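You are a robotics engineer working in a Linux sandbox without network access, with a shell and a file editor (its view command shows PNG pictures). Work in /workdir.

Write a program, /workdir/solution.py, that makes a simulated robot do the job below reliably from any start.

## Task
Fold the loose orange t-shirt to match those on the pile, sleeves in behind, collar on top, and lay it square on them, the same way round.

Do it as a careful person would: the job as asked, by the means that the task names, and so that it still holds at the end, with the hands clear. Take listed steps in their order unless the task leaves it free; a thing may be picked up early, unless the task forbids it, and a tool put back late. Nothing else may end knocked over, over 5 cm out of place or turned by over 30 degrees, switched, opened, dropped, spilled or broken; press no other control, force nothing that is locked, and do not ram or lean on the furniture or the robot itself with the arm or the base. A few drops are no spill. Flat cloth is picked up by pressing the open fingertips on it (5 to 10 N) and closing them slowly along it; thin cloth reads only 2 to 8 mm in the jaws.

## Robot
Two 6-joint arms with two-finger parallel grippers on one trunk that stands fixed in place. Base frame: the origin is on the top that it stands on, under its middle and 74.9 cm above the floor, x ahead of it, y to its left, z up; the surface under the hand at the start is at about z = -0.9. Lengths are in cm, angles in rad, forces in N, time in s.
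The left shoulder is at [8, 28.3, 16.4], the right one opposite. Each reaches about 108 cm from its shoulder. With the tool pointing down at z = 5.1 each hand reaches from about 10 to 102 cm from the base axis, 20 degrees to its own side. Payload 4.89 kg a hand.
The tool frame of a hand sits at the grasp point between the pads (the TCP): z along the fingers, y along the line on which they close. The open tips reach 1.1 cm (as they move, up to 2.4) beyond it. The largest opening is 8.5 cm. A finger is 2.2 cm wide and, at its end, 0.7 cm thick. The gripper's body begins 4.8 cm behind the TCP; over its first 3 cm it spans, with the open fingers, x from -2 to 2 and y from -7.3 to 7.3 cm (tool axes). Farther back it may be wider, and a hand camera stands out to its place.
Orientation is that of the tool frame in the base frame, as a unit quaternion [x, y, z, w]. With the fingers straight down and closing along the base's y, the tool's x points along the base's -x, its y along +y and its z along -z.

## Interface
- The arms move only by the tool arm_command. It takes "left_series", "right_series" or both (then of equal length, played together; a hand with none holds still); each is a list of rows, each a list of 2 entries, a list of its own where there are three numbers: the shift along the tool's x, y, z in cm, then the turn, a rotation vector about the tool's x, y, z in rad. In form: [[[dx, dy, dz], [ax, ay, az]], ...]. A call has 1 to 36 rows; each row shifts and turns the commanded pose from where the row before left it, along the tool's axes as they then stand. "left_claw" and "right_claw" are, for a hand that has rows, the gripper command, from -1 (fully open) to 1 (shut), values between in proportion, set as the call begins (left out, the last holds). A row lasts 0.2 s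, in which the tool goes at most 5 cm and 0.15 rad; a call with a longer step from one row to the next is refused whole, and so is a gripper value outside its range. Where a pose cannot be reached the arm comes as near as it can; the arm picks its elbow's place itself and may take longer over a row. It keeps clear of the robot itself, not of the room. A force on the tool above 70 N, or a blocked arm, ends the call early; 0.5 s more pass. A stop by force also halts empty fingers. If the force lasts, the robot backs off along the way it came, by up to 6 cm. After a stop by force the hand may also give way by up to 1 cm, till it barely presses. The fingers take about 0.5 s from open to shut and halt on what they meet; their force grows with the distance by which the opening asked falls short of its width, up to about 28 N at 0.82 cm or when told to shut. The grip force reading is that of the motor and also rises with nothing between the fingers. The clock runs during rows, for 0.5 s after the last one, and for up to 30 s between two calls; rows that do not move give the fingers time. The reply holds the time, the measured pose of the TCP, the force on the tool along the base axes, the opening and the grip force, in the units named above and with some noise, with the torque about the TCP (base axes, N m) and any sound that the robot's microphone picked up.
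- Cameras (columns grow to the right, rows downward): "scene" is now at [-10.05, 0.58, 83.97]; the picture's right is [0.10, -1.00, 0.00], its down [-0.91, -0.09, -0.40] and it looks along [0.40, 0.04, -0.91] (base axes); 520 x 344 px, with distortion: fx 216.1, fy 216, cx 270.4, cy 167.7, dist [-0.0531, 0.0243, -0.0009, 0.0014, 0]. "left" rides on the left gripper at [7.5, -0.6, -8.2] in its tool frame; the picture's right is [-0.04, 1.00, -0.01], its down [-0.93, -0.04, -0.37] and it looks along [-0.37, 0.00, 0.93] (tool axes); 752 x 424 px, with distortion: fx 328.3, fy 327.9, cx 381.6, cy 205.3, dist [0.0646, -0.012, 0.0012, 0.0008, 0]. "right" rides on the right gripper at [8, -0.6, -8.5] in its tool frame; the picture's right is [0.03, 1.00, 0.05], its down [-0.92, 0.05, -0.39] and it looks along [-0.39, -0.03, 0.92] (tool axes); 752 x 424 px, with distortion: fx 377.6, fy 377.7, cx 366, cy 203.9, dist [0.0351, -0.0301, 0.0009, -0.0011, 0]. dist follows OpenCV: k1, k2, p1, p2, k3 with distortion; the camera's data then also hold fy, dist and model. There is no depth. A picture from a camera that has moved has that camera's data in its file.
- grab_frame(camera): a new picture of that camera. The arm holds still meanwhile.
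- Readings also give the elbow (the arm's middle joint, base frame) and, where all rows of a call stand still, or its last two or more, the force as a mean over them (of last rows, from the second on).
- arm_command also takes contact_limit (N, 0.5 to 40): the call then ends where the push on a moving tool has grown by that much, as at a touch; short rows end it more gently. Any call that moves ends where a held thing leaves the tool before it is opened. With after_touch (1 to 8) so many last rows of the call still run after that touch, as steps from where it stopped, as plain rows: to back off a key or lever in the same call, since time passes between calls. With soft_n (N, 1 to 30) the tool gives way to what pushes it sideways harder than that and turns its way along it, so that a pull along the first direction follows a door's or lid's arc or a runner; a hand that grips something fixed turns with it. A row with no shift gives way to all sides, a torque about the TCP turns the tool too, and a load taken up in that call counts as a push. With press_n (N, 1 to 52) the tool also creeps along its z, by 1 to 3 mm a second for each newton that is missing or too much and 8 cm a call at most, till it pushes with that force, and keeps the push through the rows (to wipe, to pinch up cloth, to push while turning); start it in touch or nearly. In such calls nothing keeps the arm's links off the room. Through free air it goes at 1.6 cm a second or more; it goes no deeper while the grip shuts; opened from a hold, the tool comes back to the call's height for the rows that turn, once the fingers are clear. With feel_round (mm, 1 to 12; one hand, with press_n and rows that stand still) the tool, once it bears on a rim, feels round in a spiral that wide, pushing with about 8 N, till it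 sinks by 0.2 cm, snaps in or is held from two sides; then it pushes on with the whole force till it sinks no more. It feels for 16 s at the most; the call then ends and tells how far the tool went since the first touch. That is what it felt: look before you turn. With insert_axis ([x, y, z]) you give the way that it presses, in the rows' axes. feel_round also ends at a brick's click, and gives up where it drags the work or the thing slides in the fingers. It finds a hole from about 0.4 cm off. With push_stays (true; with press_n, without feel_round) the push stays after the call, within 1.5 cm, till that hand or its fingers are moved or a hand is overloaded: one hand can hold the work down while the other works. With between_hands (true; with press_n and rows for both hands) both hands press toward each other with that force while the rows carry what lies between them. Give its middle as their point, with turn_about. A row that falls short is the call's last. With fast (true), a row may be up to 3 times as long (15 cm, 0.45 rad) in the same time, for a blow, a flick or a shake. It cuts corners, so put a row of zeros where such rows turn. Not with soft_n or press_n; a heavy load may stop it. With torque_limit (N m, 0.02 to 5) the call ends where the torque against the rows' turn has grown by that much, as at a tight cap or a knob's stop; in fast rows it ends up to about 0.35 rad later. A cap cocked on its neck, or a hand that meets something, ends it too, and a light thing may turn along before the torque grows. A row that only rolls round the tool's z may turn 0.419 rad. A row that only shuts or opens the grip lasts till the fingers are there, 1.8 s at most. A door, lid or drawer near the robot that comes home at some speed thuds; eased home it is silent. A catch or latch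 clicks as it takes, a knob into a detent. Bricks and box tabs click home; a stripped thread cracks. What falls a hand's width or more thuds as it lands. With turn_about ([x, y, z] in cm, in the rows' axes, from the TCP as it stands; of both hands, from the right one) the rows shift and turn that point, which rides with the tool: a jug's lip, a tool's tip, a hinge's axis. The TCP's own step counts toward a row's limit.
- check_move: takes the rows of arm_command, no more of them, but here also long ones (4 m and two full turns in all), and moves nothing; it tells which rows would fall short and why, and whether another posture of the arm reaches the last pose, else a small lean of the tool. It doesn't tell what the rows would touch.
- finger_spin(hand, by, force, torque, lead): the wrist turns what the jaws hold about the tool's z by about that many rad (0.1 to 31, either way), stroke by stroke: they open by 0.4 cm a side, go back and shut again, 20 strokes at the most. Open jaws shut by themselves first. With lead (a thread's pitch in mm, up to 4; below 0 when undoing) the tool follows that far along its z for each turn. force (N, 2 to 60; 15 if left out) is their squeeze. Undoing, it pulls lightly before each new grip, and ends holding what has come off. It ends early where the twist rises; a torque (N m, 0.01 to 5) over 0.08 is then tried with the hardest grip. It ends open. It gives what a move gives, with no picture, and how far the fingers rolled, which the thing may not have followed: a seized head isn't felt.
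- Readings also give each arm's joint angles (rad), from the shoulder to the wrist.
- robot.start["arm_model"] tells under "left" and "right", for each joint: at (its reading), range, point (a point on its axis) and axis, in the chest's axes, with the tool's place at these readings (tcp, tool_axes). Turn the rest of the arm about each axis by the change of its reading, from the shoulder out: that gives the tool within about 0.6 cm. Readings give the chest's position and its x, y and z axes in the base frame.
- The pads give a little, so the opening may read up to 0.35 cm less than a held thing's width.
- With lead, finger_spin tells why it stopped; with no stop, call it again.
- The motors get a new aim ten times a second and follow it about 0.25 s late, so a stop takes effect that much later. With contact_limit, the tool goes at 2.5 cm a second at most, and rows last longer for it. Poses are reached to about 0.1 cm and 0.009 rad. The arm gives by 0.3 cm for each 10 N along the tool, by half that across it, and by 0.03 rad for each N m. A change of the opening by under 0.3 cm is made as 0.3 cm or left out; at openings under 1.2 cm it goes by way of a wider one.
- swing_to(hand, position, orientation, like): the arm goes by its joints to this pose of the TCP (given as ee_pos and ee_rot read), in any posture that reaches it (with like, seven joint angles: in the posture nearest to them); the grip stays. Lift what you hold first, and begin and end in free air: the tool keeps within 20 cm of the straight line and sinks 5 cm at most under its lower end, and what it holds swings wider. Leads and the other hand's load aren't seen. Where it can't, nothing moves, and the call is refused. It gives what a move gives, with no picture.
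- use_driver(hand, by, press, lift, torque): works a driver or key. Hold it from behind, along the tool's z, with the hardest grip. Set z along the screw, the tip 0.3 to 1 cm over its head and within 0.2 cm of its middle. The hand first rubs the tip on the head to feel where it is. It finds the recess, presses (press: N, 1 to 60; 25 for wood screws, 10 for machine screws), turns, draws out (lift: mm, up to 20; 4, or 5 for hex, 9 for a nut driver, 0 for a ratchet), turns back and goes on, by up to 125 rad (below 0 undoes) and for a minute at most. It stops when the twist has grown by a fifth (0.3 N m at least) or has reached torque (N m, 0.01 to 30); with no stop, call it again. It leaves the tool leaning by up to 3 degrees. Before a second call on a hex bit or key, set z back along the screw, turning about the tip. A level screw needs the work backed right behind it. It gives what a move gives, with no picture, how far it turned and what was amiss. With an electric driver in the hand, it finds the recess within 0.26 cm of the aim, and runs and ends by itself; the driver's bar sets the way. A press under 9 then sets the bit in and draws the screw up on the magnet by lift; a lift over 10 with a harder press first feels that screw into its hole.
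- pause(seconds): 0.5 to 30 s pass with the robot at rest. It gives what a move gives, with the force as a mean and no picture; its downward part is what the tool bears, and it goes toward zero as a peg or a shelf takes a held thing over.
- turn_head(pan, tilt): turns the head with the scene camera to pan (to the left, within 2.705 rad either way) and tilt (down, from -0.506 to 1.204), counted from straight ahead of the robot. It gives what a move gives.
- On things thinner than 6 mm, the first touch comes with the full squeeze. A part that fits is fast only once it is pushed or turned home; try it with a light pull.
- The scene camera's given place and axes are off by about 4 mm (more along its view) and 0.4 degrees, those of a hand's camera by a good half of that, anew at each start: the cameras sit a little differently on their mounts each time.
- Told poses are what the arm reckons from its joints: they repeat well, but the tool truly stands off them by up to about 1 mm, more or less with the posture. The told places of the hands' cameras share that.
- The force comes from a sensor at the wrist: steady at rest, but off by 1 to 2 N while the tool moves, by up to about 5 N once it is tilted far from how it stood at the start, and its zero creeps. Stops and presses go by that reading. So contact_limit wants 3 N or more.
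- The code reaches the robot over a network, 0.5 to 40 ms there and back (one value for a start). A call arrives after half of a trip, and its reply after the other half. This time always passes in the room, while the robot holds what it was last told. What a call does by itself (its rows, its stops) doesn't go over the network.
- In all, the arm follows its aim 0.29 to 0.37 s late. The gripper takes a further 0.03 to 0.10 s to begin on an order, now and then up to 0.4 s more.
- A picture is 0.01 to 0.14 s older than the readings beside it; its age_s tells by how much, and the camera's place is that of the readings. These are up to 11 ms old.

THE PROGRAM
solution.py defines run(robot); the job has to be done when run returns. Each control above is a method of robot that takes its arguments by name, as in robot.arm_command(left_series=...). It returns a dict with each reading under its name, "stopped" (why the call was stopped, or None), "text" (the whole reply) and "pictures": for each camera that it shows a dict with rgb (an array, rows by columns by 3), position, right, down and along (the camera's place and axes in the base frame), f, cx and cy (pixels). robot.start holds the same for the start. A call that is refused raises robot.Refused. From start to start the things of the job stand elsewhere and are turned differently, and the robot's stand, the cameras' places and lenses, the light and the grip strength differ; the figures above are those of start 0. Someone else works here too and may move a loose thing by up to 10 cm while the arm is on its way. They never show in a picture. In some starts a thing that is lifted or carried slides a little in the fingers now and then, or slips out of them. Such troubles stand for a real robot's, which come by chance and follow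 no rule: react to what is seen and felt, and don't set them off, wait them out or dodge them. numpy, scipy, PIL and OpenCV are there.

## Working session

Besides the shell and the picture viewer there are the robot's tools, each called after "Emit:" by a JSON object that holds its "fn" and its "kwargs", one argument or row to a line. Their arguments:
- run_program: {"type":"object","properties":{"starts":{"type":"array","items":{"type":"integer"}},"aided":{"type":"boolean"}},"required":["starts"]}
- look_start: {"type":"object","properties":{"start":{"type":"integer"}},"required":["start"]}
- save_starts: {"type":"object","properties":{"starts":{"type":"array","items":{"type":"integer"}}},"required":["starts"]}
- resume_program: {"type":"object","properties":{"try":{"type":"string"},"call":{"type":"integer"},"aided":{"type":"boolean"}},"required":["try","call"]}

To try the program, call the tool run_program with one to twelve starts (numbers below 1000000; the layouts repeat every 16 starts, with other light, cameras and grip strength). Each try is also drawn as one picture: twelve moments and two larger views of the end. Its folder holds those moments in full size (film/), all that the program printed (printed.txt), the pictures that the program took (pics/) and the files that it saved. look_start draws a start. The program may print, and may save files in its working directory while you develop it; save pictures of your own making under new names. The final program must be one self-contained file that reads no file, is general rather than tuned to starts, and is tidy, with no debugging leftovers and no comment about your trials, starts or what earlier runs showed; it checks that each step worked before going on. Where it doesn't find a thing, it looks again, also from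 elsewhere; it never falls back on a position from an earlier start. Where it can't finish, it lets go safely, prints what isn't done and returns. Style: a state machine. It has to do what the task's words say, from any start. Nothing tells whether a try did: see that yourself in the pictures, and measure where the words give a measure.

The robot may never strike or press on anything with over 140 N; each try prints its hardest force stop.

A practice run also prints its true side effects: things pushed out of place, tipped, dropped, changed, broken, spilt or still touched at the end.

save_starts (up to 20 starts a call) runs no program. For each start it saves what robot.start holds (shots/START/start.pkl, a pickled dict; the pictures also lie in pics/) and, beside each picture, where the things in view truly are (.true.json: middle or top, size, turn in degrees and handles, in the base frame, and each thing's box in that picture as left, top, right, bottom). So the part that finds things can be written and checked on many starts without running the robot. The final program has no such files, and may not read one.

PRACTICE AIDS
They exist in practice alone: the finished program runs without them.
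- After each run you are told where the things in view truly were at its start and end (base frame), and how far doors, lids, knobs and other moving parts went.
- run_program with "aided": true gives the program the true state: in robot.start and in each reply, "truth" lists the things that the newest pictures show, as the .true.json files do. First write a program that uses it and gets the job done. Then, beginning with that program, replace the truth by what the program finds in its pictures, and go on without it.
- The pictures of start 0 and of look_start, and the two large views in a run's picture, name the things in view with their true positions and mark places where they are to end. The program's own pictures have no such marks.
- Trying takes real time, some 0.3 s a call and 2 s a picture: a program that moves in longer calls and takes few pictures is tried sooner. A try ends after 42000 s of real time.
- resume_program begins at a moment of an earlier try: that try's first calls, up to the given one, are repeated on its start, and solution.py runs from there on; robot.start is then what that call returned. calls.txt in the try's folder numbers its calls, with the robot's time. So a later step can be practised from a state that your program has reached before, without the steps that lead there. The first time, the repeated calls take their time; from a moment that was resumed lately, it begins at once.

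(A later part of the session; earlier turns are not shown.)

```bash
cd /workdir && cat src/d_vision.py src/e_eyes.py
```

```text
# ---------------------------------------------------------------- the shirt's pattern

# Places on the shirt as (across from its middle, along from its hem).
HALF_WIDTH, CREASE = 8.85, 22.3
COLLAR = [(6.6, 43.8), (5.3, 44.9), (2.7, 43.8), (0, 43.5)]
OPEN_SIDE = [(16.65, 0), (16.65, 26.2), (20.3, 24.8), (26, 33.8), (14.5, 40.8), *COLLAR]
SHUT_SIDE = [(HALF_WIDTH, 0), (HALF_WIDTH, 42.8), *COLLAR]
PACKET_SIDE = [(HALF_WIDTH, CREASE), (HALF_WIDTH, 43.5)]
PILE_SIDE = [(7.6, 23.4), (8.3, 24.5), (HALF_WIDTH, 34), (HALF_WIDTH, 42.8), *COLLAR]
PRINT = np.array([(7.1, 22.1), (2.5, 30.3), (1.7, 32), (0, 32.8), (-1.8, 32), (-2.5, 30.3), (-1.7, 28.5),
                  (0.6, 27.9), (-0.7, 25.7), (-2.9, 28.9), (-7.1, 22.1)])


def filled(size, corners):
    image = np.zeros(size, np.uint8)
    return cv2.fillPoly(image, [np.round(corners * 16).astype(np.int32)], 1, shift=4) > 0


class Shape:
    """How the shirt looks from above at one stage of the job."""

    def __init__(self, left, right, thickness, face_up=False, fixed_size=True):
        self.outline = np.vstack([right, np.multiply(left, (-1, 1))[::-1]])
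        self.low, self.high = self.outline.min(0), self.outline.max(0)
        self.middle = (self.low + self.high) / 2
        self.thickness, self.face_up, self.fixed_size = thickness, face_up, fixed_size
        self.open_sides = [side for side, half in ((-1, left), (1, right)) if half is OPEN_SIDE]
        cloth, logo = (filled((700, 700), (corners + (35, 5)) * 10) for corners in (self.outline, PRINT))
        contours, _ = cv2.findContours(np.uint8(cloth & ~(logo & face_up)), cv2.RETR_LIST, cv2.CHAIN_APPROX_NONE)
        self.edge = np.vstack(contours)[::5, 0] / 10 - (35, 5)

    def stencil(self, turn, cell):
        """Weights round the middle: for orange on the cloth, against it on the print and round a pile."""
        radius = int(38 / cell)
        rotation = Rotation.from_euler("z", turn).as_matrix()[:2, :2]
        cloth, logo = (filled((2 * radius + 1,) * 2, (corners - self.middle) @ rotation.T / cell + radius)
                       for corners in (self.outline, PRINT))
        weights = cloth * np.where(logo & self.face_up, -3.0, 1.0)
        if self is PILE:
            weights -= 0.6 * (abs(ndimage.distance_transform_edt(~cloth) * cell - 5.5) < 1.5)
        return weights * cell ** 2


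FACE_UP = Shape(OPEN_SIDE, OPEN_SIDE, 0.6, face_up=True)
FACE_DOWN = Shape(OPEN_SIDE, OPEN_SIDE, 0.6)
HALF = {-1: Shape(OPEN_SIDE, SHUT_SIDE, 0.8), 1: Shape(SHUT_SIDE, OPEN_SIDE, 0.8)}  # by the open side
STRIP = Shape(SHUT_SIDE, SHUT_SIDE, 1.0, fixed_size=False)
PACKET = Shape(PACKET_SIDE, PACKET_SIDE, 1.6, fixed_size=False)
PILE = Shape(PILE_SIDE, PILE_SIDE, 5.4, face_up=True)
STACK = Shape(PILE_SIDE, PILE_SIDE, 7.4, face_up=True, fixed_size=False)
STAGES = [FACE_UP, FACE_DOWN, HALF[-1], HALF[1], STRIP, PACKET]


# ---------------------------------------------------------------- reading pictures

# The stretch tells how much wider and longer than its shape a thing is.
Sighting = namedtuple("Sighting", "shape frame agreement stretch", defaults=(0.0, (0.0, 0.0)))


def project(picture, points):
    """Columns and rows of points in a picture; far outside it for points that it can't show."""
    rays = points - picture["position"]
    depth = np.maximum(rays @ picture["along"], 1e-3)
    x, y = rays @ picture["right"] / depth, rays @ picture["down"] / depth
    k1, k2, p1, p2, k3 = picture.get("dist", np.zeros(5))
    r2 = x * x + y * y
    radial = 1 + r2 * (k1 + r2 * (k2 + r2 * k3))
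    column = picture["cx"] + picture["f"] * (x * radial + 2 * p1 * x * y + p2 * (r2 + 2 * x * x))
    row = picture["cy"] + picture.get("fy", picture["f"]) * (y * radial + 2 * p2 * x * y + p1 * (r2 + 2 * y * y))
    return [np.where(r2 < 2.6, pixel, -99).astype(np.float32) for pixel in (column, row)]


def largest(mask):
    labels, _ = ndimage.label(mask)
    return mask & (labels == np.bincount(labels[mask], minlength=1).argmax())


class View:
    """A picture laid flat on the level of a frame, as a grid of square cells."""

    def __init__(self, picture, frame, low, high, cell):
        self.picture, self.frame, self.low, self.cell = picture, frame, np.array(low), cell
        self.a, self.l = np.meshgrid(*(np.arange(start, end, cell) for start, end in zip(low, high)))
        self.points = frame(self.a, self.l)
        self.rgb = cv2.remap(np.float32(picture["rgb"]) + 1, *project(picture, self.points), cv2.INTER_LINEAR)
        red, green, blue = np.moveaxis(self.rgb, -1, 0)
        self.orange = (green < 0.74 * red) & (blue < 0.62 * red) & (red > 35)

    @classmethod
    def of(cls, picture, shape, frame, margin, cell=0.2):
        return cls(picture, frame.moved(h=shape.thickness), shape.low - margin, shape.high + margin, cell)

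    def seen(self):
        """The cells that lie in the picture with no part of the robot before them."""
        rays = self.points - self.picture["position"]
        rays /= length(rays)[..., None]
        seen = ndimage.binary_erosion(self.rgb[..., 0] > 0, border_value=1)
        for ball in self.picture["robot"]:
            offset = ball[:3] - self.picture["position"]
            if length(offset) > 20:
                seen &= rays @ offset < np.sqrt(offset @ offset - (ball[3] + 1) ** 2)
        return seen

    def cells(self, points):
        """The columns and rows of the grid in which these points show."""
        eye, local = self.frame.local(np.array(self.picture["position"])), self.frame.local(points)
        return ((eye + (local - eye) * eye[2] / (eye[2] - local[..., 2:]))[..., :2] - self.low) / self.cell

    def at(self, values, points):
        columns, rows = np.moveaxis(self.cells(points), -1, 0)
        return ndimage.map_coordinates(values, [rows, columns], order=1, mode="nearest")

    def outside(self, mask):
        """How far each cell lies outside a mask; negative inside it."""
        distance = ndimage.distance_transform_edt
        return np.where(mask, 0.5 - distance(mask), distance(~mask) - 0.5) * self.cell

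    def covered_by(self, thing):
        """The cells that show the top or the sides of a sighted thing."""
        corners = np.vstack([thing.frame(*thing.shape.outline.T, h) for h in (0, thing.shape.thickness)])
        return filled(self.a.shape, cv2.convexHull(np.float32(self.cells(corners)))[:, 0])


def match(view, shapes, yaws, near, ignored=False):
    """The shape and its frame that cover the most orange and the least else, with its middle in near."""
    votes = np.where(view.orange, 1.0, -1.0) * (view.seen & ~np.asarray(ignored))
    found = []
    for shape, yaw in itertools.product(shapes, yaws):
        stencil = shape.stencil(yaw - view.frame.yaw, view.cell)
        scores = cv2.filter2D(votes, -1, stencil, borderType=cv2.BORDER_CONSTANT)[near]
        frame = Frame(view.points[near][scores.argmax()], yaw).moved(*-shape.middle)
        found.append((scores.max(), shape, frame))
    return max(found, key=lambda entry: entry[0])[1:]


def fit(picture, shape, frame):
    """Slides and turns a shape's edges onto those in a picture; tells what share of them agrees."""
    view = View.of(picture, shape, frame, 8)
    distance = ndimage.gaussian_filter(view.outside(view.orange), 1)
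    edge = shape.edge[view.at(view.outside(view.seen), view.frame(*shape.edge.T)) < -1]
    if len(edge) < 0.45 * len(shape.edge):
        return Sighting(shape, frame)
    growth = (edge - (0, shape.low[1])) / (shape.high - shape.low) * (not shape.fixed_size)

    def misses(change):
        moved = view.frame.moved(*change[:2], turn=change[2] / 30)
        return np.r_[view.at(distance, moved(*(edge + growth * change[3:]).T)), change[3:]]

    change, limit = np.zeros(5), np.array([np.inf, np.inf, np.inf, 3.5, 3.5])
    for scale in (1.5, 0.4):
        change = least_squares(misses, change, bounds=(-limit, limit), loss="cauchy", f_scale=scale).x
    return Sighting(shape, frame.moved(*change[:2], turn=change[2] / 30), np.mean(abs(misses(change)) < 1.2),
                    change[3:])


def stereo_rise(pictures, shape, frame):
    """How much higher than supposed a shape lies: the level on which two pictures agree best."""
    def detail(picture, rise):
        grey = np.log(View.of(picture, shape, frame.moved(h=rise), 2).rgb + 8)
        return ndimage.gaussian_filter(grey, (1, 1, 0)) - ndimage.gaussian_filter(grey, (3, 3, 0))

    first, second = (View.of(picture, shape, frame, 2) for picture in pictures)
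    cloth = filled(first.a.shape, first.cells(first.frame(*shape.outline.T)))
    used = (first.outside(cloth) < 0.5) & (first.outside(first.seen & second.seen) < -3)
    rises, likeness = np.arange(-3, 3.01, 0.1), []
    for rise in rises:
        one, other = (np.tanh(30 * detail(picture, rise)[used]) for picture in pictures)
        likeness.append((one * other).sum())
    return rises[np.argmax(ndimage.gaussian_filter1d(likeness, 1.5))]


def free_table(view, shirt, pile, bases):
    """The cells of the table top on which the shirt may be laid."""
    cloth = view.covered_by(shirt)
    colour = np.log(ndimage.gaussian_filter(view.rgb, (1, 1, 0)) + 1)
    ring = (abs(view.outside(cloth) - 3) < 1.5) & view.seen & ~view.orange
    change = colour - np.median(colour[ring], axis=0)
    shade = change.mean(-1)
    bare = (length(change - shade[..., None]) < 0.075) & (abs(shade + 0.15) < 0.5) & view.seen
    own = view.outside(filled(view.a.shape, view.cells(shirt.frame(*shirt.shape.outline.T)))) < 2
    top = ndimage.binary_opening(bare | own, iterations=3)
    top &= largest(top | (view.outside(view.covered_by(pile)) < 4))
    hull = filled(top.shape, cv2.convexHull(np.float32(np.argwhere(top)[:, ::-1]).copy())[:, 0])
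    free = hull & (view.outside(top | ~view.seen | view.covered_by(pile)) < 1)
    free &= view.outside(filled(top.shape, view.cells(pile.frame(*PILE.outline.T)))) > 1.5
    for base in bases:
        free &= abs(view.points - base)[..., :2].max(-1) > 11
    return free & (length(view.points[..., :2]) > 8)


# ---------------------------------------------------------------- looking

LEAST_AGREEMENT = 0.55
Mount = namedtuple("Mount", "place lean spread rows")


def camera_mount(start, hand):
    """A hand camera's place on the tool and its window above the fingertips."""
    picture = start["pictures"][hand]
    inverse = Rotation.from_quat(start[hand + "_ee_rot"]).inv()
    place = inverse.apply(np.subtract(picture["position"], start[hand + "_ee_pos"]))
    along = inverse.apply(picture["along"])
    pitch = np.arctan2(-along[0], along[2])
    top, bottom = pitch - np.arctan(picture["cy"] / picture["f"]), np.arctan2(place[0] - 1.4, 1.3 - place[2])
    spread = np.array([0.85 * picture["cx"] / picture["f"], np.tan((bottom - top) / 2)])
    return Mount(place, (top + bottom) / 2, spread, int(picture["cy"] + picture["f"] * np.tan(bottom - pitch)))


class Eyes:
    """Finds things with the scene camera and measures them with a hand camera."""

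    def __init__(self, hands):
        self.hands, self.robot, self.planner = hands, hands.robot, hands.planner
        self.mounts = {hand: camera_mount(self.robot.start, hand) for hand in HANDS}

    def picture(self, camera, laden=None):
        """A picture, with the balls of all that may stand before the table."""
        picture = dict(self.robot.grab_frame(camera=camera)["pictures"][camera])
        if camera in self.mounts:
            picture["rgb"] = picture["rgb"][:self.mounts[camera].rows]
        balls = [np.c_[arm.posture(self.hands.pose(hand)[None])[0][0], Arm.RADII]
                 for hand, arm in self.planner.arms.items()]
        if laden:
            balls.append(np.c_[hanging(self.hands.pose(laden)), np.full(9, 6.5)])
        picture["robot"] = np.vstack([Arm.MAST, *balls])
        return picture

    def overviews(self):
        """Yields scene pictures, each with the head or the arms placed differently."""
        for posture, pan in itertools.product((self.planner.raised, self.planner.aside), (0, -1.0, 1.0)):
            goals = {hand: posture(hand) for hand in HANDS}
            if pan == 0 and not self.hands.travel(goals, FULL_OPENING):
                for hand in HANDS + HANDS[:1]:
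                    self.hands.travel({hand: goals[hand]}, FULL_OPENING)
            self.robot.turn_head(pan=pan, tilt=1.2)
            yield self.picture("scene")

    def look_down(self, thing, offsets):
        """Pictures taken straight down on a sighted thing, from these offsets beside its middle."""
        shape, options = thing.shape, []
        corners = thing.frame(*shape.outline.T, shape.thickness)
        for (hand, mount), turn in itertools.product(self.mounts.items(), np.arange(12) * np.pi / 6):
            frame = thing.frame.moved(*shape.middle, shape.thickness, turn)
            needed = ((abs(frame.local(corners)[:, :2]).max(0) + (8, 3.5)) / mount.spread).max()
            for height in {min(needed, 64), min(needed, 54)}:
                path = frame.pose(offsets, 0, height, lean_l=mount.lean)
                path[:, :3] -= orientation(path).apply(mount.place)
                for option in self.planner.alone(hand, path, [Grip()]):
                    twist = abs(self.planner.arms[hand].polar(option.paths[hand][0])[3])
                    options.append(option._replace(score=option.score - (2 * needed - height) / 5 - twist / 4))
        _, paths, hand = self.hands.begin(options, FULL_OPENING)
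        pictures = []
        for pose in paths[hand]:
            self.hands.follow({hand: [pose, pose]})
            pictures.append(self.picture(hand))
        return pictures

    def measure(self, thing, level_known):
        """A closer sighting of a thing; a second picture gives its level, unless that is known."""
        pictures = self.look_down(thing, [0] if level_known else [-8, 0])
        rise = 0 if level_known else stereo_rise(pictures, thing.shape, thing.frame)
        sighting = fit(pictures[-1], thing.shape, thing.frame.moved(h=rise))
        if sighting.agreement < LEAST_AGREEMENT:
            raise Trouble("the hand camera does not show what the scene camera found")
        return sighting


def table_view(picture, height, cell=0.8):
    return View(picture, Frame(height * UP, 0), (-95, -45), (95, 105), cell)


def find(picture, shapes, table, expected=None, pile=None):
    """The one of these shapes that a scene picture shows best, anywhere or round an expected sighting."""
    level = np.mean([shape.thickness for shape in shapes])
    view = table_view(picture, table + level)
    middle, radius, yaws = np.zeros(3), 88, np.arange(0, 2 * np.pi, 0.1)
    if expected:
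        middle, radius = expected.frame(*expected.shape.middle), 26
        yaws = expected.frame.yaw + np.arange(-0.6, 0.61, 0.075)
    near = length((view.points - middle)[..., :2]) < radius
    shape, frame = match(view, shapes, yaws, near, view.covered_by(pile) if pile else False)
    return fit(picture, shape, frame.moved(h=-level))


def has_moved(thing, before, now):
    """Whether a newer scene picture shows orange round a thing where there was none."""
    old, new = (View.of(picture, thing.shape, thing.frame, 6, cell=0.4) for picture in (before, now))
    appeared = new.orange & new.seen & ~old.orange & (old.outside(old.seen) < -1.5)
    return ndimage.binary_opening(appeared, np.ones((3, 3))).sum() * old.cell ** 2 > 10
```

```bash
cd /workdir && cat src/f_folds.py
```

```text
# ---------------------------------------------------------------- the folds

# Each path begins above its grasp, then at it; its last two poses draw the opened fingers clear.
ON_CLOTH = 2.6
FOLD_LINE = HALF_WIDTH + 0.65
HEM_BITE, PACKET_BITE = 3.6, 6.7
HANGING_LENGTH = 16.6
LAY_START, LAY_END, LAY_CLEAR = 43.8, 28.7, 1.5
PAT_LEVEL = 0.6
LEANING_GRIPS = grips(leans=(0.0, -0.3, 0.3, -0.5, 0.5))
HEM_GRIPS = grips(leans=(0.0, -0.15, 0.15))
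TURN_OVER_GRIPS = grips(leans=(0.0, -0.3, 0.3, -0.5, 0.5), tilts=(0.0, -0.45, 0.45))
LAYING_POSES = 11


def reaches_into(shirt, pile):
    """Whether a part of the shirt lies within the pile's outline."""
    local = pile.frame.local(shirt.frame(*shirt.shape.edge.T))[:, :2]
    return ((local > PILE.low + 1) & (local < PILE.high - 1)).all(1).any()


def turn_over_paths(shirt, spot, side):
    """Lifts the shirt by a fold line and lays it face down on the spot; the short side falls on its back."""
    start, end = shirt(-side * FOLD_LINE / 2, 21), spot(-30 * side, 21)
    phase = np.linspace(0, np.pi, 13)
    bars = [Frame(start + share * (end - start) + height * UP, shirt.yaw + share * (spot.yaw - shirt.yaw))
            for share, height in zip((1 - np.cos(phase)) / 2, 23 + 21 * np.sin(np.minimum(phase, np.pi / 2)))]
    share = np.linspace(0, 1, LAYING_POSES)
    return [np.vstack([shirt.pose(-side * a, l, [10, ON_CLOTH]),
                       [bar.pose(0, l - 21, 0) for bar in bars],
                       spot.pose(side * (39 * share - 30), l, 37.8 - 34.8 * share, lean_a=0.5 * side * share),
                       spot.pose(13 * side, l, [5, 14], lean_a=[0.5 * side, 0])])
            for a, l in ((FOLD_LINE + 0.1, 40.2), (FOLD_LINE + 0.4, 2.0))]


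def side_paths(shirt, side):
    """Takes sleeve and hem corner of the face-down shirt and lays that side over its back."""
    share = np.linspace(0, 1, 17)[1:]
    paths = []
    for a, l, bend in ((24.0, 33.2, 2.8), (15.0, 2.0, 1.6)):
        radius = a - FOLD_LINE
        across = FOLD_LINE + radius * np.cos(np.pi * share) + bend * share
        height = 2.9 + 0.5 * share + 0.75 * radius * np.sin(np.pi * share)
        paths.append(np.vstack([shirt.pose(side * a, l, [10, ON_CLOTH]),
                                shirt.pose(side * across, l, height, lean_a=-0.6 * side * share),
                                shirt.pose(side * (across[-1] - 3), l, [5.4, 14], lean_a=[-0.6 * side, 0])]))
    return paths


def hem_paths(shirt, stretch=0.0, tilt=0.5):
    """Takes the strip by its hem, the wrists leaning apart, and lays the hem on the shoulders."""
    share = np.linspace(0, 1, 23)
    end = 44.2 + stretch - HEM_BITE
    along = HEM_BITE - 0.3 + (end - HEM_BITE) * (1 - np.cos(np.pi * share)) / 2
    height = 3.2 + 1.3 * share + 12.5 * np.sin(np.pi * share)
    return [np.vstack([shirt.pose(5.9 * side, HEM_BITE / 2 - 0.7, [10, ON_CLOTH + 0.4], np.pi / 2, 0.3 * side, -0.08),
                       shirt.pose(5.9 * side, along, height, np.pi / 2, 0.3 * side, (tilt + 0.1) * share - 0.1),
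                       shirt.pose(5.9 * side, end + 4.5, [6, 14], np.pi / 2, 0.3 * side, [tilt, 0])])
            for side in (-1, 1)]


def lift_path(packet):
    """Takes the packet by its crease and peels it off the table till it hangs."""
    rise = np.r_[np.linspace(0, 1, 4), 1]
    along = CREASE + PACKET_BITE - 1.25 + (HANGING_LENGTH - 1.5) * rise
    height = 3.4 + HANGING_LENGTH * rise + [0, 0, 0, 0, 8]
    return np.vstack([packet.pose(0, CREASE + PACKET_BITE / 2 - 1.05, [10, ON_CLOTH + 0.45], np.pi / 2, lean_l=-0.12),
                      packet.pose(0, along, height, np.pi / 2, lean_l=0.3 * (rise - 1))])


def lay_path(pile, tilt):
    """Lays the hanging packet on the pile, collar end first. The last three poses let go of it."""
    def by_lower_finger(l, h, lean, opening):
        reach, half = finger_reach(opening), opening / 2 + 0.7
        return pile.pose(0, l - reach * np.sin(lean) + half * np.cos(lean),
                         PILE.thickness + h + reach * np.cos(lean) + half * np.sin(lean), np.pi / 2, lean_l=-lean)

    clear = max(3.2 - 4.2 * np.sin(tilt), LAY_CLEAR)
    start, end = np.array([LAY_START, LAY_END]) + 3 * (0.6 - tilt)
    down = np.linspace((start, HANGING_LENGTH + 0.5, 0), (end, clear, tilt), 7)
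    down += np.outer(np.sin(np.linspace(0, np.pi, 7)), (-1, 1, 0))
    release = [(end - 1.05 + 2.4 * tilt, clear, tilt), (20.0, clear + 0.2, tilt), (19.0, 10, 0)]
    return np.array([by_lower_finger(start + 0.7, HANGING_LENGTH + 3, 0, 0.9)]
                    + [by_lower_finger(*point, 0.9) for point in down]
                    + [by_lower_finger(*point, 3.5) for point in release])


def lay_options(planner, pile, hand, grip):
    """The ways to lay the packet on the pile for a hand that took it up with this grip."""
    turned = [Grip(1 - grip.half_turn, grip.lean, tilt) for tilt in (0.0, -0.35, 0.35)]
    return ranked(option._replace(score=option.score - 5 * (0.6 - tilt)) for tilt in (0.6, 0.45, 0.3, 0.1)
                  for option in planner.alone(hand, lay_path(pile, tilt), turned, on_pile=True))


def lay_scores(planner, pile):
    """How well each hand and grip can lay the packet on the pile."""
    ways = {choice: lay_options(planner, pile, *choice) for choice in itertools.product(HANDS, LEANING_GRIPS)}
    return {choice: options[0].score for choice, options in ways.items() if options}


def lift_options(planner, packet, scores):
    """The ways to take up the packet from which it can be laid on the pile."""
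    return ranked(Option(min(option.score, score), option.paths, (hand, grip))
                  for (hand, grip), score in scores.items()
                  for option in planner.alone(hand, lift_path(packet), [grip]))


def pat_path(pile, turn, level):
    """Pats the shirt down to a level above the pile with the open fingertips: three poses for each pat."""
    frame = pile.moved(l=33, h=PILE.thickness + finger_reach(FULL_OPENING), turn=turn)
    return np.vstack([frame.pose(a * (-1) ** row, l, [6, level, 6])
                      for row, l in enumerate(np.linspace(-7.2, 7.2, 5)) for a in (-2.5, 2.5)])


def pat_options(planner, pile):
    return [option._replace(score=option.score - 2 * level - turn)
            for hand, turn, level in itertools.product(HANDS, (0, np.pi / 2), (PAT_LEVEL, 2.0))
            for option in planner.alone(hand, pat_path(pile, turn, level), LEANING_GRIPS, on_pile=True)[:3]]


def spots(view, free, shirt):
    """Places where the turned shirt lies on the free table, as (score, frame, side), best first."""
    margin = -view.outside(free)
    middles = np.array([(x, y, shirt.origin[2]) for x in range(24, 69, 4) for y in range(-32, 33, 4)])
    found = []
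    for side, turn in itertools.product((-1, 1), np.linspace(-1.6, 1.6, 17)):
        frame = Frame(np.zeros(3), shirt.yaw + turn).moved(l=-22)
        margins = view.at(margin, middles[:, None] + frame(*HALF[-side].edge[::4].T)).min(1)
        found += [(min(least, 4) - 0.5 * abs(turn), Frame(middle + frame.origin, frame.yaw), side)
                  for middle, least in zip(middles, margins) if least > 0]
    return ranked(found)


def turn_over_options(planner, shirt, pile, places):
    """The ways to turn the shirt over onto a spot where all later steps are in reach."""
    scores = lay_scores(planner, pile)
    scores = {choice: score + Planner.AMPLE - max(scores.values()) for choice, score in scores.items()}
    scores = {choice: score for choice, score in scores.items() if score > 2}
    sides = [side for side in (-1, 1)
             if planner.share([path[:3] for path in turn_over_paths(shirt, shirt, side)], TURN_OVER_GRIPS)]
    options, best = [], -np.inf
    for score, spot, side in [place for place in places if place[2] in sides][:1200]:
        steps = (lambda: planner.share([path[[1, 8, 14, 20, 24, 25]] for path in hem_paths(spot)], HEM_GRIPS),
                 lambda: planner.share([path[[1, 9, 18, 19]] for path in side_paths(spot, -side)], LEANING_GRIPS),
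                 lambda: lift_options(planner, spot, scores),
                 lambda: planner.share(turn_over_paths(shirt, spot, side), TURN_OVER_GRIPS))
        for step in steps:
            ways = step() if score > best else []
            if not ways:
                break
            lack = Planner.AMPLE - ways[0].score
            score -= lack + lack ** 2 / 4
        else:
            options += [Option(score - rank, way.paths, Sighting(HALF[-side], spot))
                        for rank, way in enumerate(ways[:3])]
            best = max(best, score)
    return ranked(options)
```

```bash
cd /workdir && cat src/g_job.py
```

```text
# ---------------------------------------------------------------- the job

class Job:
    """The state machine: each state is a method that does one step and returns the next state."""

    MAX_TROUBLES = 8
    MAX_STATES = 45

    def __init__(self, robot):
        self.robot, self.planner = robot, Planner(robot.start)
        self.hands = Hands(robot, self.planner)
        self.eyes = Eyes(self.hands)
        self.table, self.laid = 0.0, False
        self.shirt = self.pile = self.overview = self.carrier = None
        self.left_to_do = "fold the shirt and lay it on the pile"

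    def run(self):
        state, troubles = self.survey, 0
        for count in itertools.count():
            try:
                state = state()
            except (Trouble, self.robot.Refused) as trouble:
                print(f"{state.__name__}: {trouble}")
                troubles += 1
                state = self.let_go if troubles <= self.MAX_TROUBLES + 2 else None
            spent = troubles >= self.MAX_TROUBLES or count >= self.MAX_STATES
            if state is None or (spent and state == self.survey):
                break
        print(f"Not done: {self.left_to_do}." if self.left_to_do else "The shirt lies folded on the pile.")

    # States

    def survey(self):
        """Finds pile and shirt, and chooses the step that the shirt's shape calls for."""
        pile = None
        for self.overview in self.eyes.overviews():
            if not pile or pile.agreement < LEAST_AGREEMENT:
                pile = find(self.overview, [PILE], self.table, self.pile)
            if pile.agreement >= LEAST_AGREEMENT:
                shirt = find(self.overview, STAGES, self.table, self.shirt, pile)
                if shirt.agreement >= LEAST_AGREEMENT:
                    break
        else:
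            self.shirt = self.pile = None
            raise Trouble("the pile and a flat or folded shirt are not both to be seen")
        self.pile = self.planner.pile = pile
        self.shirt = self.eyes.measure(shirt, level_known=shirt.shape is not FACE_UP)
        self.table = self.shirt.frame.origin[2]
        steps = {FACE_UP: self.turn_over, STRIP: self.fold_hem, PACKET: self.take_up}
        return steps.get(self.shirt.shape, self.fold_side)

    def turn_over(self):
        view = table_view(self.overview, self.table)
        free = free_table(view, self.shirt, self.pile, [arm.base for arm in self.planner.arms.values()])
        options = turn_over_options(self.planner, self.shirt.frame, self.pile.frame,
                                    spots(view, free, self.shirt.frame))
        _, paths, result = self.reach_for(options, opening=6)
        self.hands.pinch(HANDS, least=0.15)
        self.hands.follow(part(paths, 2, -LAYING_POSES - 1), step=3)
        self.hands.stay(HANDS, 4)
        self.hands.follow(part(paths, -LAYING_POSES - 1, -2), step=2.6)
        self.release(paths, opening=2.5)
        self.shirt = result
        return self.survey

    def fold_side(self):
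        options = [option for side in self.shirt.shape.open_sides
                   for option in self.planner.share(side_paths(self.shirt.frame, side), LEANING_GRIPS)]
        paths = self.reach_for(options, opening=4).paths
        self.hands.pinch(HANDS, least=0.08)
        self.hands.follow(part(paths, 2, -2), step=3)
        self.release(paths, opening=2.5)
        return self.survey

    def fold_hem(self):
        options = [option._replace(score=option.score + 5 * tilt) for tilt in (0.5, 0.25, 0.0) for option
                   in self.planner.share(hem_paths(self.shirt.frame, self.shirt.stretch[1], tilt), HEM_GRIPS)]
        paths = self.reach_for(options, opening=HEM_BITE + 1.7).paths
        self.hands.scoop({hand: path[2] for hand, path in paths.items()}, least=0.15)
        self.hands.follow(part(paths, 3, -2), step=2.8)
        self.release(paths, opening=3)
        return self.survey

    def take_up(self):
        self.left_to_do = "lay the folded shirt on the pile"
        self.pile = self.planner.pile = self.eyes.measure(self.pile, level_known=False)
        options = lift_options(self.planner, self.shirt.frame, lay_scores(self.planner, self.pile.frame))
        _, paths, self.carrier = self.reach_for(options, opening=PACKET_BITE + 1.7)
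        hand, _ = self.carrier
        self.hands.scoop({hand: paths[hand][2]}, least=0.3)
        self.hands.follow({hand: paths[hand][3:]}, step=2.1)
        return self.lay_down

    def lay_down(self):
        hand, grip = self.carrier
        path = self.hands.begin(lay_options(self.planner, self.pile.frame, hand, grip), laden=hand).paths[hand]
        self.hands.stay([hand], 3)
        if has_moved(self.pile, self.overview, self.eyes.picture("scene", laden=hand)):
            raise Trouble("the pile has been moved")
        self.hands.follow({hand: path[1:-3]}, step=2.1)
        self.laid = True
        self.hands.follow({hand: path[-3]}, opening=3.5)
        self.hands.follow({hand: path[-2:]}, step=1.4)
        return self.smooth

    def smooth(self):
        _, paths, hand = self.hands.begin(pat_options(self.planner, self.pile.frame), FULL_OPENING)
        for first in range(0, len(paths[hand]), 3):
            self.hands.follow({hand: paths[hand][first + 1]}, step=1, contact_limit=15)
            self.hands.follow({hand: paths[hand][first + 2:first + 4]})
        return self.inspect

    def inspect(self):
        self.eyes.measure(self.pile._replace(shape=STACK), level_known=True)
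        next(self.eyes.overviews())
        self.left_to_do = None

    def let_go(self):
        self.hands.put_back()
        return self.inspect if self.laid else self.survey

    # Steps that the states share

    def reach_for(self, options, opening):
        """Sets the fingers on the shirt for the best option in reach, and makes sure that it still lies there."""
        option = self.hands.begin(options, opening)
        self.hands.touch({hand: path[1] for hand, path in option.paths.items() if path.ndim == 2})
        if has_moved(self.shirt, self.overview, self.eyes.picture("scene")):
            raise Trouble("the shirt has been moved")
        return option

    def release(self, paths, opening):
        self.hands.stay(paths, 1, opening)
        self.hands.follow(part(paths, -2, None), step=1.7)


def part(paths, first, last):
    return {hand: path[first:last] for hand, path in paths.items()}


def run(robot):
    Job(robot).run()
```

```bash
cd /workdir && ls dev runs | head -150 && tail -60 solution.py && cat dev/v24.py dev/mk.py dev/logger.py
```

```text
dev:
base.py
cal.py
cal2.py
cmp.py
cmp2.py
cmp3.py
detail.py
diag.py
e1.py
e2.py
e3.py
e4.py
e5.py
e5a.py
e6.py
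e6a.py
e7.py
e7a.py
e8.py
ed.py
fake.py
fake2.py
final.py
grips.sh
hang.py
hangpics.py
lay.py
logger.py
mk.py
mont.py
pile.py
relpics.sh
res.py
s1.py
stages.py
sym.py
tp.py
tv.py
util.py
v16.py
v17.py
v19.py
v20.py
v21.py
v24.py

runs:
002_start1
003_start5
005_start21
005_start37
005_start5
005_start53
006_start21
006_start37
006_start5
006_start53
006_start69
006_start85
007_start11
009_start101
009_start117
009_start133
009_start149
009_start165
009_start181
009_start21
009_start37
009_start5
009_start53
009_start69
009_start85
010_start101
010_start117
010_start133
010_start149
010_start21
010_start37
010_start5
010_start53
010_start69
010_start85
011_start101
011_start117
011_start133
011_start149
011_start165
011_start181
011_start21
011_start37
011_start5
011_start53
011_start69
011_start85
012_start101
012_start117
012_start133
012_start149
012_start165
012_start181
012_start21
012_start37
012_start5
012_start53
012_start69
012_start85
013_start0
013_start13
013_start4
014_start0
014_start1
014_start10
014_start11
014_start12
014_start13
014_start14
014_start15
014_start3
014_start4
014_start6
014_start7
015_start0
015_start1
015_start10
015_start11
015_start13
015_start15
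015_start2
015_start3
015_start4
015_start6
015_start7
015_start8
016_start0
016_start1
016_start12
016_start14
016_start2
016_start3
016_start4
016_start5
016_start6
016_start7
016_start8
016_start9
018_start115
018_start19
018_start3
018_start35
    def __init__(s,r): s.r=r;s.start=r.start;s.Refused=r.Refused;s.n=0
    def __getattr__(s,name):
        def call(**k):
            s.n+=1;r=getattr(s.r,name)(**k)
            if name=='arm_command':
                _log(s.n,'t=%.0f'%r['t'],{a:(len(b) if 'series' in a else round(b,2)) for a,b in k.items()},(r['stopped'] or '')[:70],*['| %s %s F%s w%s'%(h[0],r[h+'_ee_pos'],r[h+'_force'],r[h+'_gripper_width']) for h in HANDS if h+'_series' in k], r['text'].split('head pan')[1].split('\n',1)[-1][:200].replace('\n',' '))
            if name=='check_move' and 'would fall short' in r['text']: _log(s.n,'CHECK',r['text'][:400].replace('\n',' '))
            if name=='grab_frame':
                _log(s.n,'pic',k['camera']);_rec(kind='pic',n=s.n,cam=k['camera'],truth=r.get('truth'))
            return r
        return call
def _wrap(cls,name,after):
    f=getattr(cls,name)
    @functools.wraps(f)
    def g(s,*a,**k):
        if after is None: _log('STATE',name)
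        r=f(s,*a,**k)
        if after: after(s,r,*a)
        return r
    setattr(cls,name,g)
def _seen(tag,t):
    _log(tag,_name(t.shape),t.frame(*t.shape.middle).round(1),round(np.degrees(t.frame.yaw)),'agree %.2f'%t.agreement,np.round(t.stretch,1))
    _rec(kind=tag,shape=_name(t.shape),o=t.frame.origin.copy(),yaw=t.frame.yaw,agree=t.agreement,stretch=t.stretch)
for _n in [n for n in vars(Job) if callable(getattr(Job,n)) and n not in('__init__','run')]: _wrap(Job,_n,None)
_wrap(Eyes,'measure',lambda s,r,*a:_seen('MEASURE',r))
_wrap(Hands,'begin',lambda s,r,*a:_log('BEGIN %.1f'%r.score,{h:np.atleast_2d(p)[[0,-min(2,len(p))],3:].round(2).tolist() for h,p in r.paths.items() if p.ndim==2}))
for _n in ('pinch','scoop'): _wrap(Hands,_n,lambda s,r,hs,*a:_log('GRIP',[(s.opening(h),round(float(s.pose(h)[2]),2)) for h in hs]))
_find=find
def find(*a,**k):
    r=_find(*a,**k);_seen('FIND',r);return r
_look=Eyes.look_down
Eyes.look_down=lambda s,t,o:_look(s,t,[-8,0])
def _stack_look(s):
    t=s.pile._replace(shape=STACK);_seen('MEASURE',fit(s.eyes.look_down(t,0)[-1],STACK,t.frame))
def _variant(k): pass
def run(robot):
    p=robot.start.get('pictures',{}).get('scene');k=p and KEY.get((p['f'],p['cx']));_variant(k)
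    try: Job(_Proxy(robot)).run()
    except Exception: _log('CRASH',_tb.format_exc());print('crash')

KEY={(237.8, 246.7): 3, (214.6, 256.2): 83, (294.2, 256.1): 181, (312.0, 263.4): 69, (277.9, 258.1): 165, (299.5, 275.6): 99, (305.1, 268.1): 23, (208.6, 254.2): 8, (262.4, 273.9): 5, (250.6, 266.6): 17, (219.5, 258.8): 35, (282.7, 270.1): 26, (274.4, 248.5): 27, (269.2, 265.0): 21, (287.7, 264.1): 9, (273.3, 262.0): 2, (282.9, 266.6): 11, (254.9, 269.3): 13, (257.2, 264.8): 6, (265.3, 266.3): 14, (296.2, 244.4): 85, (218.9, 259.3): 19, (261.3, 267.0): 29, (240.3, 264.4): 53, (234.2, 261.9): 51, (291.3, 263.4): 67, (261.6, 262.8): 149, (253.8, 256.0): 117, (232.4, 244.4): 7, (216.1, 270.4): 0, (270.0, 261.7): 115, (240.6, 275.3): 133, (264.8, 263.9): 31, (242.6, 252.6): 22, (304.7, 250.8): 20, (240.4, 260.2): 10, (289.1, 251.8): 15, (242.0, 264.4): 37, (288.1, 252.8): 12, (232.9, 255.4): 16, (276.9, 274.0): 4, (264.1, 252.6): 101, (281.4, 253.1): 1}
START={'stopped': None, 't': 0.0, 'left_ee_pos': [56.28, 28.86, 29.69], 'left_ee_rot': [0.0, 1.0, 0.0, 0.0], 'left_force': [0.0, 0.0, 0.0], 'left_torque': [0.0, 0.0, 0.0], 'left_gripper_width': 8.53, 'left_gripper_force': 0.0, 'left_joint angles': [-0.005, 0.031, 0.0, 1.667, 1.698, 1.571, -0.005], 'left_elbow': [7.3, 41.3, 58.9], 'right_ee_pos': [53.87, -15.78, 26.45], 'right_ee_rot': [0.001, 1.0, 0.0, 0.001], 'right_force': [0.0, 0.0, 0.0], 'right_torque': [0.0, 0.0, 0.0], 'right_gripper_width': 8.53, 'right_gripper_force': 0.2, 'right_joint angles': [0.253, 0.106, 0.0, 1.67, 1.778, 1.571, 0.253], 'right_elbow': [10.19, -40.2, 58.71], 'chest position': [-0.01, -0.0, 16.39], 'chest axes': [[1.0, 0.0, 0.0], [0.0, 1.0, 0.0], [0.0, 0.0, 1.0]], 'head pan, tilt': [0.389, 1.101], 'pictures': {'scene': {'position': [-10.11, 2.41, 84.3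], 'right': [0.3791, -0.9253, 0.0], 'down': [-0.8249, -0.338, -0.4531], 'along': [0.4192, 0.1718, -0.8915], 'f': 232.9, 'cx': 255.4, 'cy': 170.4, 'fy': 232.5, 'dist': [-0.0859, 0.0348, 0.0004, -0.0006, 0.0], 'model': 'radial', 'age_s': 0.054}, 'right': {'position': [45.41, -15.84, 35.05], 'right': [-0.03, 0.9995, -0.0074], 'down': [0.9218, 0.0306, 0.3867], 'along': [0.3866, 0.0048, -0.9222], 'f': 328.0, 'cx': 362.0, 'cy': 211.8, 'fy': 328.3, 'dist': [0.0578, 0.0009, -0.0013, -0.0007, 0.0], 'model': 'radial', 'age_s': 0.03}, 'left': {'position': [48.71, 29.28, 38.34], 'right': [-0.0987, 0.995, 0.0155], 'down': [0.9205, 0.0854, 0.3813], 'along': [0.378, 0.052, -0.9243], 'f': 368.2, 'cx': 377.4, 'cy': 203.4, 'fy': 368.2, 'dist': [0.011, -0.0021, 0.0021, -0.002, 0.0], 'model': 'radial', 'age_s': 0.039}}, 'arm_model': {'left': {'at': [-0.00559, 0.03159, 0.0, 1.66661, 1.69786, 1.57045, -0.00541], 'range': [[-2.96706, 2.96706], [-1.65806, 1.95477], [0.0, 0.0], [0.03491, 2.86234], [-1.15192, 4.76475], [-2.96706, 2.96706], [-3.05433, 3.05433]], 'point': [[6.0, 42.0, 0.0], [6.08, 28.2, 0.0], [6.08, 28.2, 0.0], [7.34, 41.31, 42.48], [46.23, 41.52, 37.5], [46.3, 28.82, 37.5], [56.29, 28.88, 27.5]], 'axis': [[0.0, 0.0, -1.0], [-0.0056, 1.0, 0.0], [0.0, 0.0, 0.0], [-0.0056, 1.0, 0.0], [0.0056, -1.0, 0.0], [1.0, 0.0056, -0.0003], [0.0003, 0.0003, 1.0]], 'slides': [False, False, False, False, False, False, False], 'tcp': [56.29, 28.87, 13.3], 'tool_axes': [[-1.0, -0.0001, 0.0003], [-0.0001, 1.0, -0.0003], [-0.0003, -0.0003, -1.0]]}, 'right': {'at': [0.2529, 0.10594, 0.0, 1.67115, 1.77832, 1.57097, 0.25395], 'range': [[-2.96706, 2.96706], [-1.65806, 1.95477], [0.0, 0.0], [0.03491, 2.86234], [-1.15192, 4.76475], [-2.96706, 2.96706], [-3.05433, 3.05433]], 'point': [[6.0, -42.0, 0.0], [2.55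, -28.64, 0.0], [2.55, -28.64, 0.0], [10.18, -40.2, 42.27], [47.32, -30.6, 34.24], [44.15, -18.3, 34.24], [53.84, -15.8, 24.25]], 'axis': [[0.0, 0.0, 1.0], [-0.2502, 0.9682, 0.0], [0.0, 0.0, 0.0], [-0.2502, 0.9682, 0.0], [0.2502, -0.9682, 0.0], [-0.9682, -0.2502, -0.0012], [0.0012, 0.0002, -1.0]], 'slides': [False, False, False, False, False, False, False], 'tcp': [53.86, -15.79, 10.04], 'tool_axes': [[-1.0, 0.001, -0.0012], [0.001, 1.0, 0.0002], [0.0012, 0.0002, -1.0]]}}}
Q=Frame([44.77678448873758, -58.4817745516401, -1.0999999999999956],1.0981077908066927)

def truth(s,tag=''):
    _stack_look(s);T=[r for r in _REC if r['kind']=='pic'][-1]['truth'];L=lambda p:str((Q.local(np.array(p))[...,:2]).round(1).tolist()).replace(' ','')
    t=[t for t in T if t['name']=='orange t-shirt'][0];P=[t for t in T if t['name'][0]=='f']
    print(tag,'top %.1f'%(t['top_z']-Q.origin[2]-5.4),'c',L(t['centre']),'neck',L(t['neck']),L(t['corners']),'pile',*[L(p['centre']) for p in P[:1]])
def run(robot):
    p=_Proxy(robot);now=p.start;p.start=START;s=Job(p);s.hands.reading=now
    s.pile=s.planner.pile=Sighting(PILE,Q,1.0);_seen('MEASURE',s.pile)
    try: exp(s)
    except Exception: print(_tb.format_exc())
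def exp(s):
    H=s.hands;hand=[h for h in HANDS if H.opening(h)<3][0];P=H.pose(hand);tilt=-P[4:]@Q.along[:2];w0=H.opening(hand)
    def off(t,w): r,hf=finger_reach(w),w/2+.7;return np.r_[(-r*np.sin(t)+hf*np.cos(t))*Q.along+(r*np.cos(t)+hf*np.sin(t))*UP,0,-t*Q.along[:2]]
    def go(dl,dh,t,w,**k): H.follow({hand:P-off(tilt,w0)+off(t,w)+np.r_[dl*Q.along+dh*UP,0,0,0]},opening=w,step=1.4);s.eyes.picture(hand)
    print('tilt %.2f'%tilt);s.eyes.picture(hand)
    go(-1.05+2.4*tilt,0,tilt,3.5);go(-2.3+2.4*tilt,.4,tilt,6);go(-3.8,1,tilt,8.5);go(-6,3-2*tilt,tilt,8.5);go(-8,4.7-4*tilt,tilt,8.5);go(-10,6.4-6*tilt,tilt,8.5);go(-11,10,0,8.5)
    truth(s)
_lay=Job.lay_down
def lay_down(s):
    hand,grip=s.carrier;o=OTHER[hand];P=s.hands.pose(hand);m=s.eyes.mounts[o];opts=[]
    for turn,el,d in itertools.product((0,np.pi),(.8,1.,.6),(42,35,50)):
        F=Frame(P[:3]-9*UP,s.shirt.frame.yaw+turn)
        p=F.pose([0],-d*np.sin(el),d*np.cos(el),lean_l=m.lean-el);p[:,:3]-=orientation(p).apply(m.place);p=s.planner.arms[o].unwound(p)
        r=s.planner.room({hand:P[None],o:p},hand).min()
        if r>0: opts.append(Option(min(r,4)-turn/5+el-abs(d-42)/10,{o:p}))
    try:
        s.hands.begin(opts);s.hands.stay([o],2);s.eyes.picture(o);_rec(kind='HANG',pose=P,cam=o)
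    except Trouble as e: print('hang look',e)
    for _ in (0,):
        s.hands.begin([x for y in (0,) for x in s.planner.alone(hand,np.array([[48,y,42,np.pi/2,0,0.]]),grips(leans=(grip.lean,)))],laden=hand)
        s.hands.stay([hand],3);s.eyes.picture('scene');_rec(kind='HANG',pose=s.hands.pose(hand),cam='scene')
    return _lay(s)
Job.lay_down=lay_down
def inspect(s): _stack_look(s);s.left_to_do=None
Job.inspect=inspect
Job.MAX_TROUBLES=3
"""mk.py [variant file]: development build"""
import sys,glob,pickle
K={}
for f in glob.glob('shots/*/start.pkl'):
    d=pickle.load(open(f,'rb'));K[d['pictures']['scene']['f'],d['pictures']['scene']['cx']]=int(f.split('/')[1])
s=''.join(open(f).read() for f in sorted(glob.glob('src/*.py'))+['dev/logger.py'])+f'\nKEY={K}\n'
for f in sys.argv[1:]: s+=open(f).read()
open('solution.py','w').write(s)


# ---- development logging
import time as _time, pickle as _pickle, traceback as _tb
_T0=_time.time();_REC=[]
def _log(*a):
    with open('log.txt','a') as f: print('[%4.0f]'%(_time.time()-_T0),*a,file=f)
def _rec(**k): _REC.append(k);_pickle.dump(_REC,open('rec.pkl','wb'))
def _name(s): return [k for k,v in {**globals(),'HALF-':HALF[-1],'HALF+':HALF[1]}.items() if v is s][0]
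class _Proxy:
    def __init__(s,r): s.r=r;s.start=r.start;s.Refused=r.Refused;s.n=0
    def __getattr__(s,name):
        def call(**k):
            s.n+=1;r=getattr(s.r,name)(**k)
            if name=='arm_command':
                _log(s.n,'t=%.0f'%r['t'],{a:(len(b) if 'series' in a else round(b,2)) for a,b in k.items()},(r['stopped'] or '')[:70],*['| %s %s F%s w%s'%(h[0],r[h+'_ee_pos'],r[h+'_force'],r[h+'_gripper_width']) for h in HANDS if h+'_series' in k], r['text'].split('head pan')[1].split('\n',1)[-1][:200].replace('\n',' '))
            if name=='check_move' and 'would fall short' in r['text']: _log(s.n,'CHECK',r['text'][:400].replace('\n',' '))
            if name=='grab_frame':
                _log(s.n,'pic',k['camera']);_rec(kind='pic',n=s.n,cam=k['camera'],truth=r.get('truth'))
            return r
        return call
def _wrap(cls,name,after):
    f=getattr(cls,name)
    @functools.wraps(f)
    def g(s,*a,**k):
        if after is None: _log('STATE',name)
        r=f(s,*a,**k)
        if after: after(s,r,*a)
        return r
    setattr(cls,name,g)
def _seen(tag,t):
    _log(tag,_name(t.shape),t.frame(*t.shape.middle).round(1),round(np.degrees(t.frame.yaw)),'agree %.2f'%t.agreement,np.round(t.stretch,1))
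    _rec(kind=tag,shape=_name(t.shape),o=t.frame.origin.copy(),yaw=t.frame.yaw,agree=t.agreement,stretch=t.stretch)
for _n in [n for n in vars(Job) if callable(getattr(Job,n)) and n not in('__init__','run')]: _wrap(Job,_n,None)
_wrap(Eyes,'measure',lambda s,r,*a:_seen('MEASURE',r))
_wrap(Hands,'begin',lambda s,r,*a:_log('BEGIN %.1f'%r.score,{h:np.atleast_2d(p)[[0,-min(2,len(p))],3:].round(2).tolist() for h,p in r.paths.items() if p.ndim==2}))
for _n in ('pinch','scoop'): _wrap(Hands,_n,lambda s,r,hs,*a:_log('GRIP',[(s.opening(h),round(float(s.pose(h)[2]),2)) for h in hs]))
_find=find
def find(*a,**k):
    r=_find(*a,**k);_seen('FIND',r);return r
_look=Eyes.look_down
Eyes.look_down=lambda s,t,o:_look(s,t,[-8,0])
def _stack_look(s):
    t=s.pile._replace(shape=STACK);_seen('MEASURE',fit(s.eyes.look_down(t,0)[-1],STACK,t.frame))
def _variant(k): pass
def run(robot):
    p=robot.start.get('pictures',{}).get('scene');k=p and KEY.get((p['f'],p['cx']));_variant(k)
    try: Job(_Proxy(robot)).run()
    except Exception: _log('CRASH',_tb.format_exc());print('crash')
```

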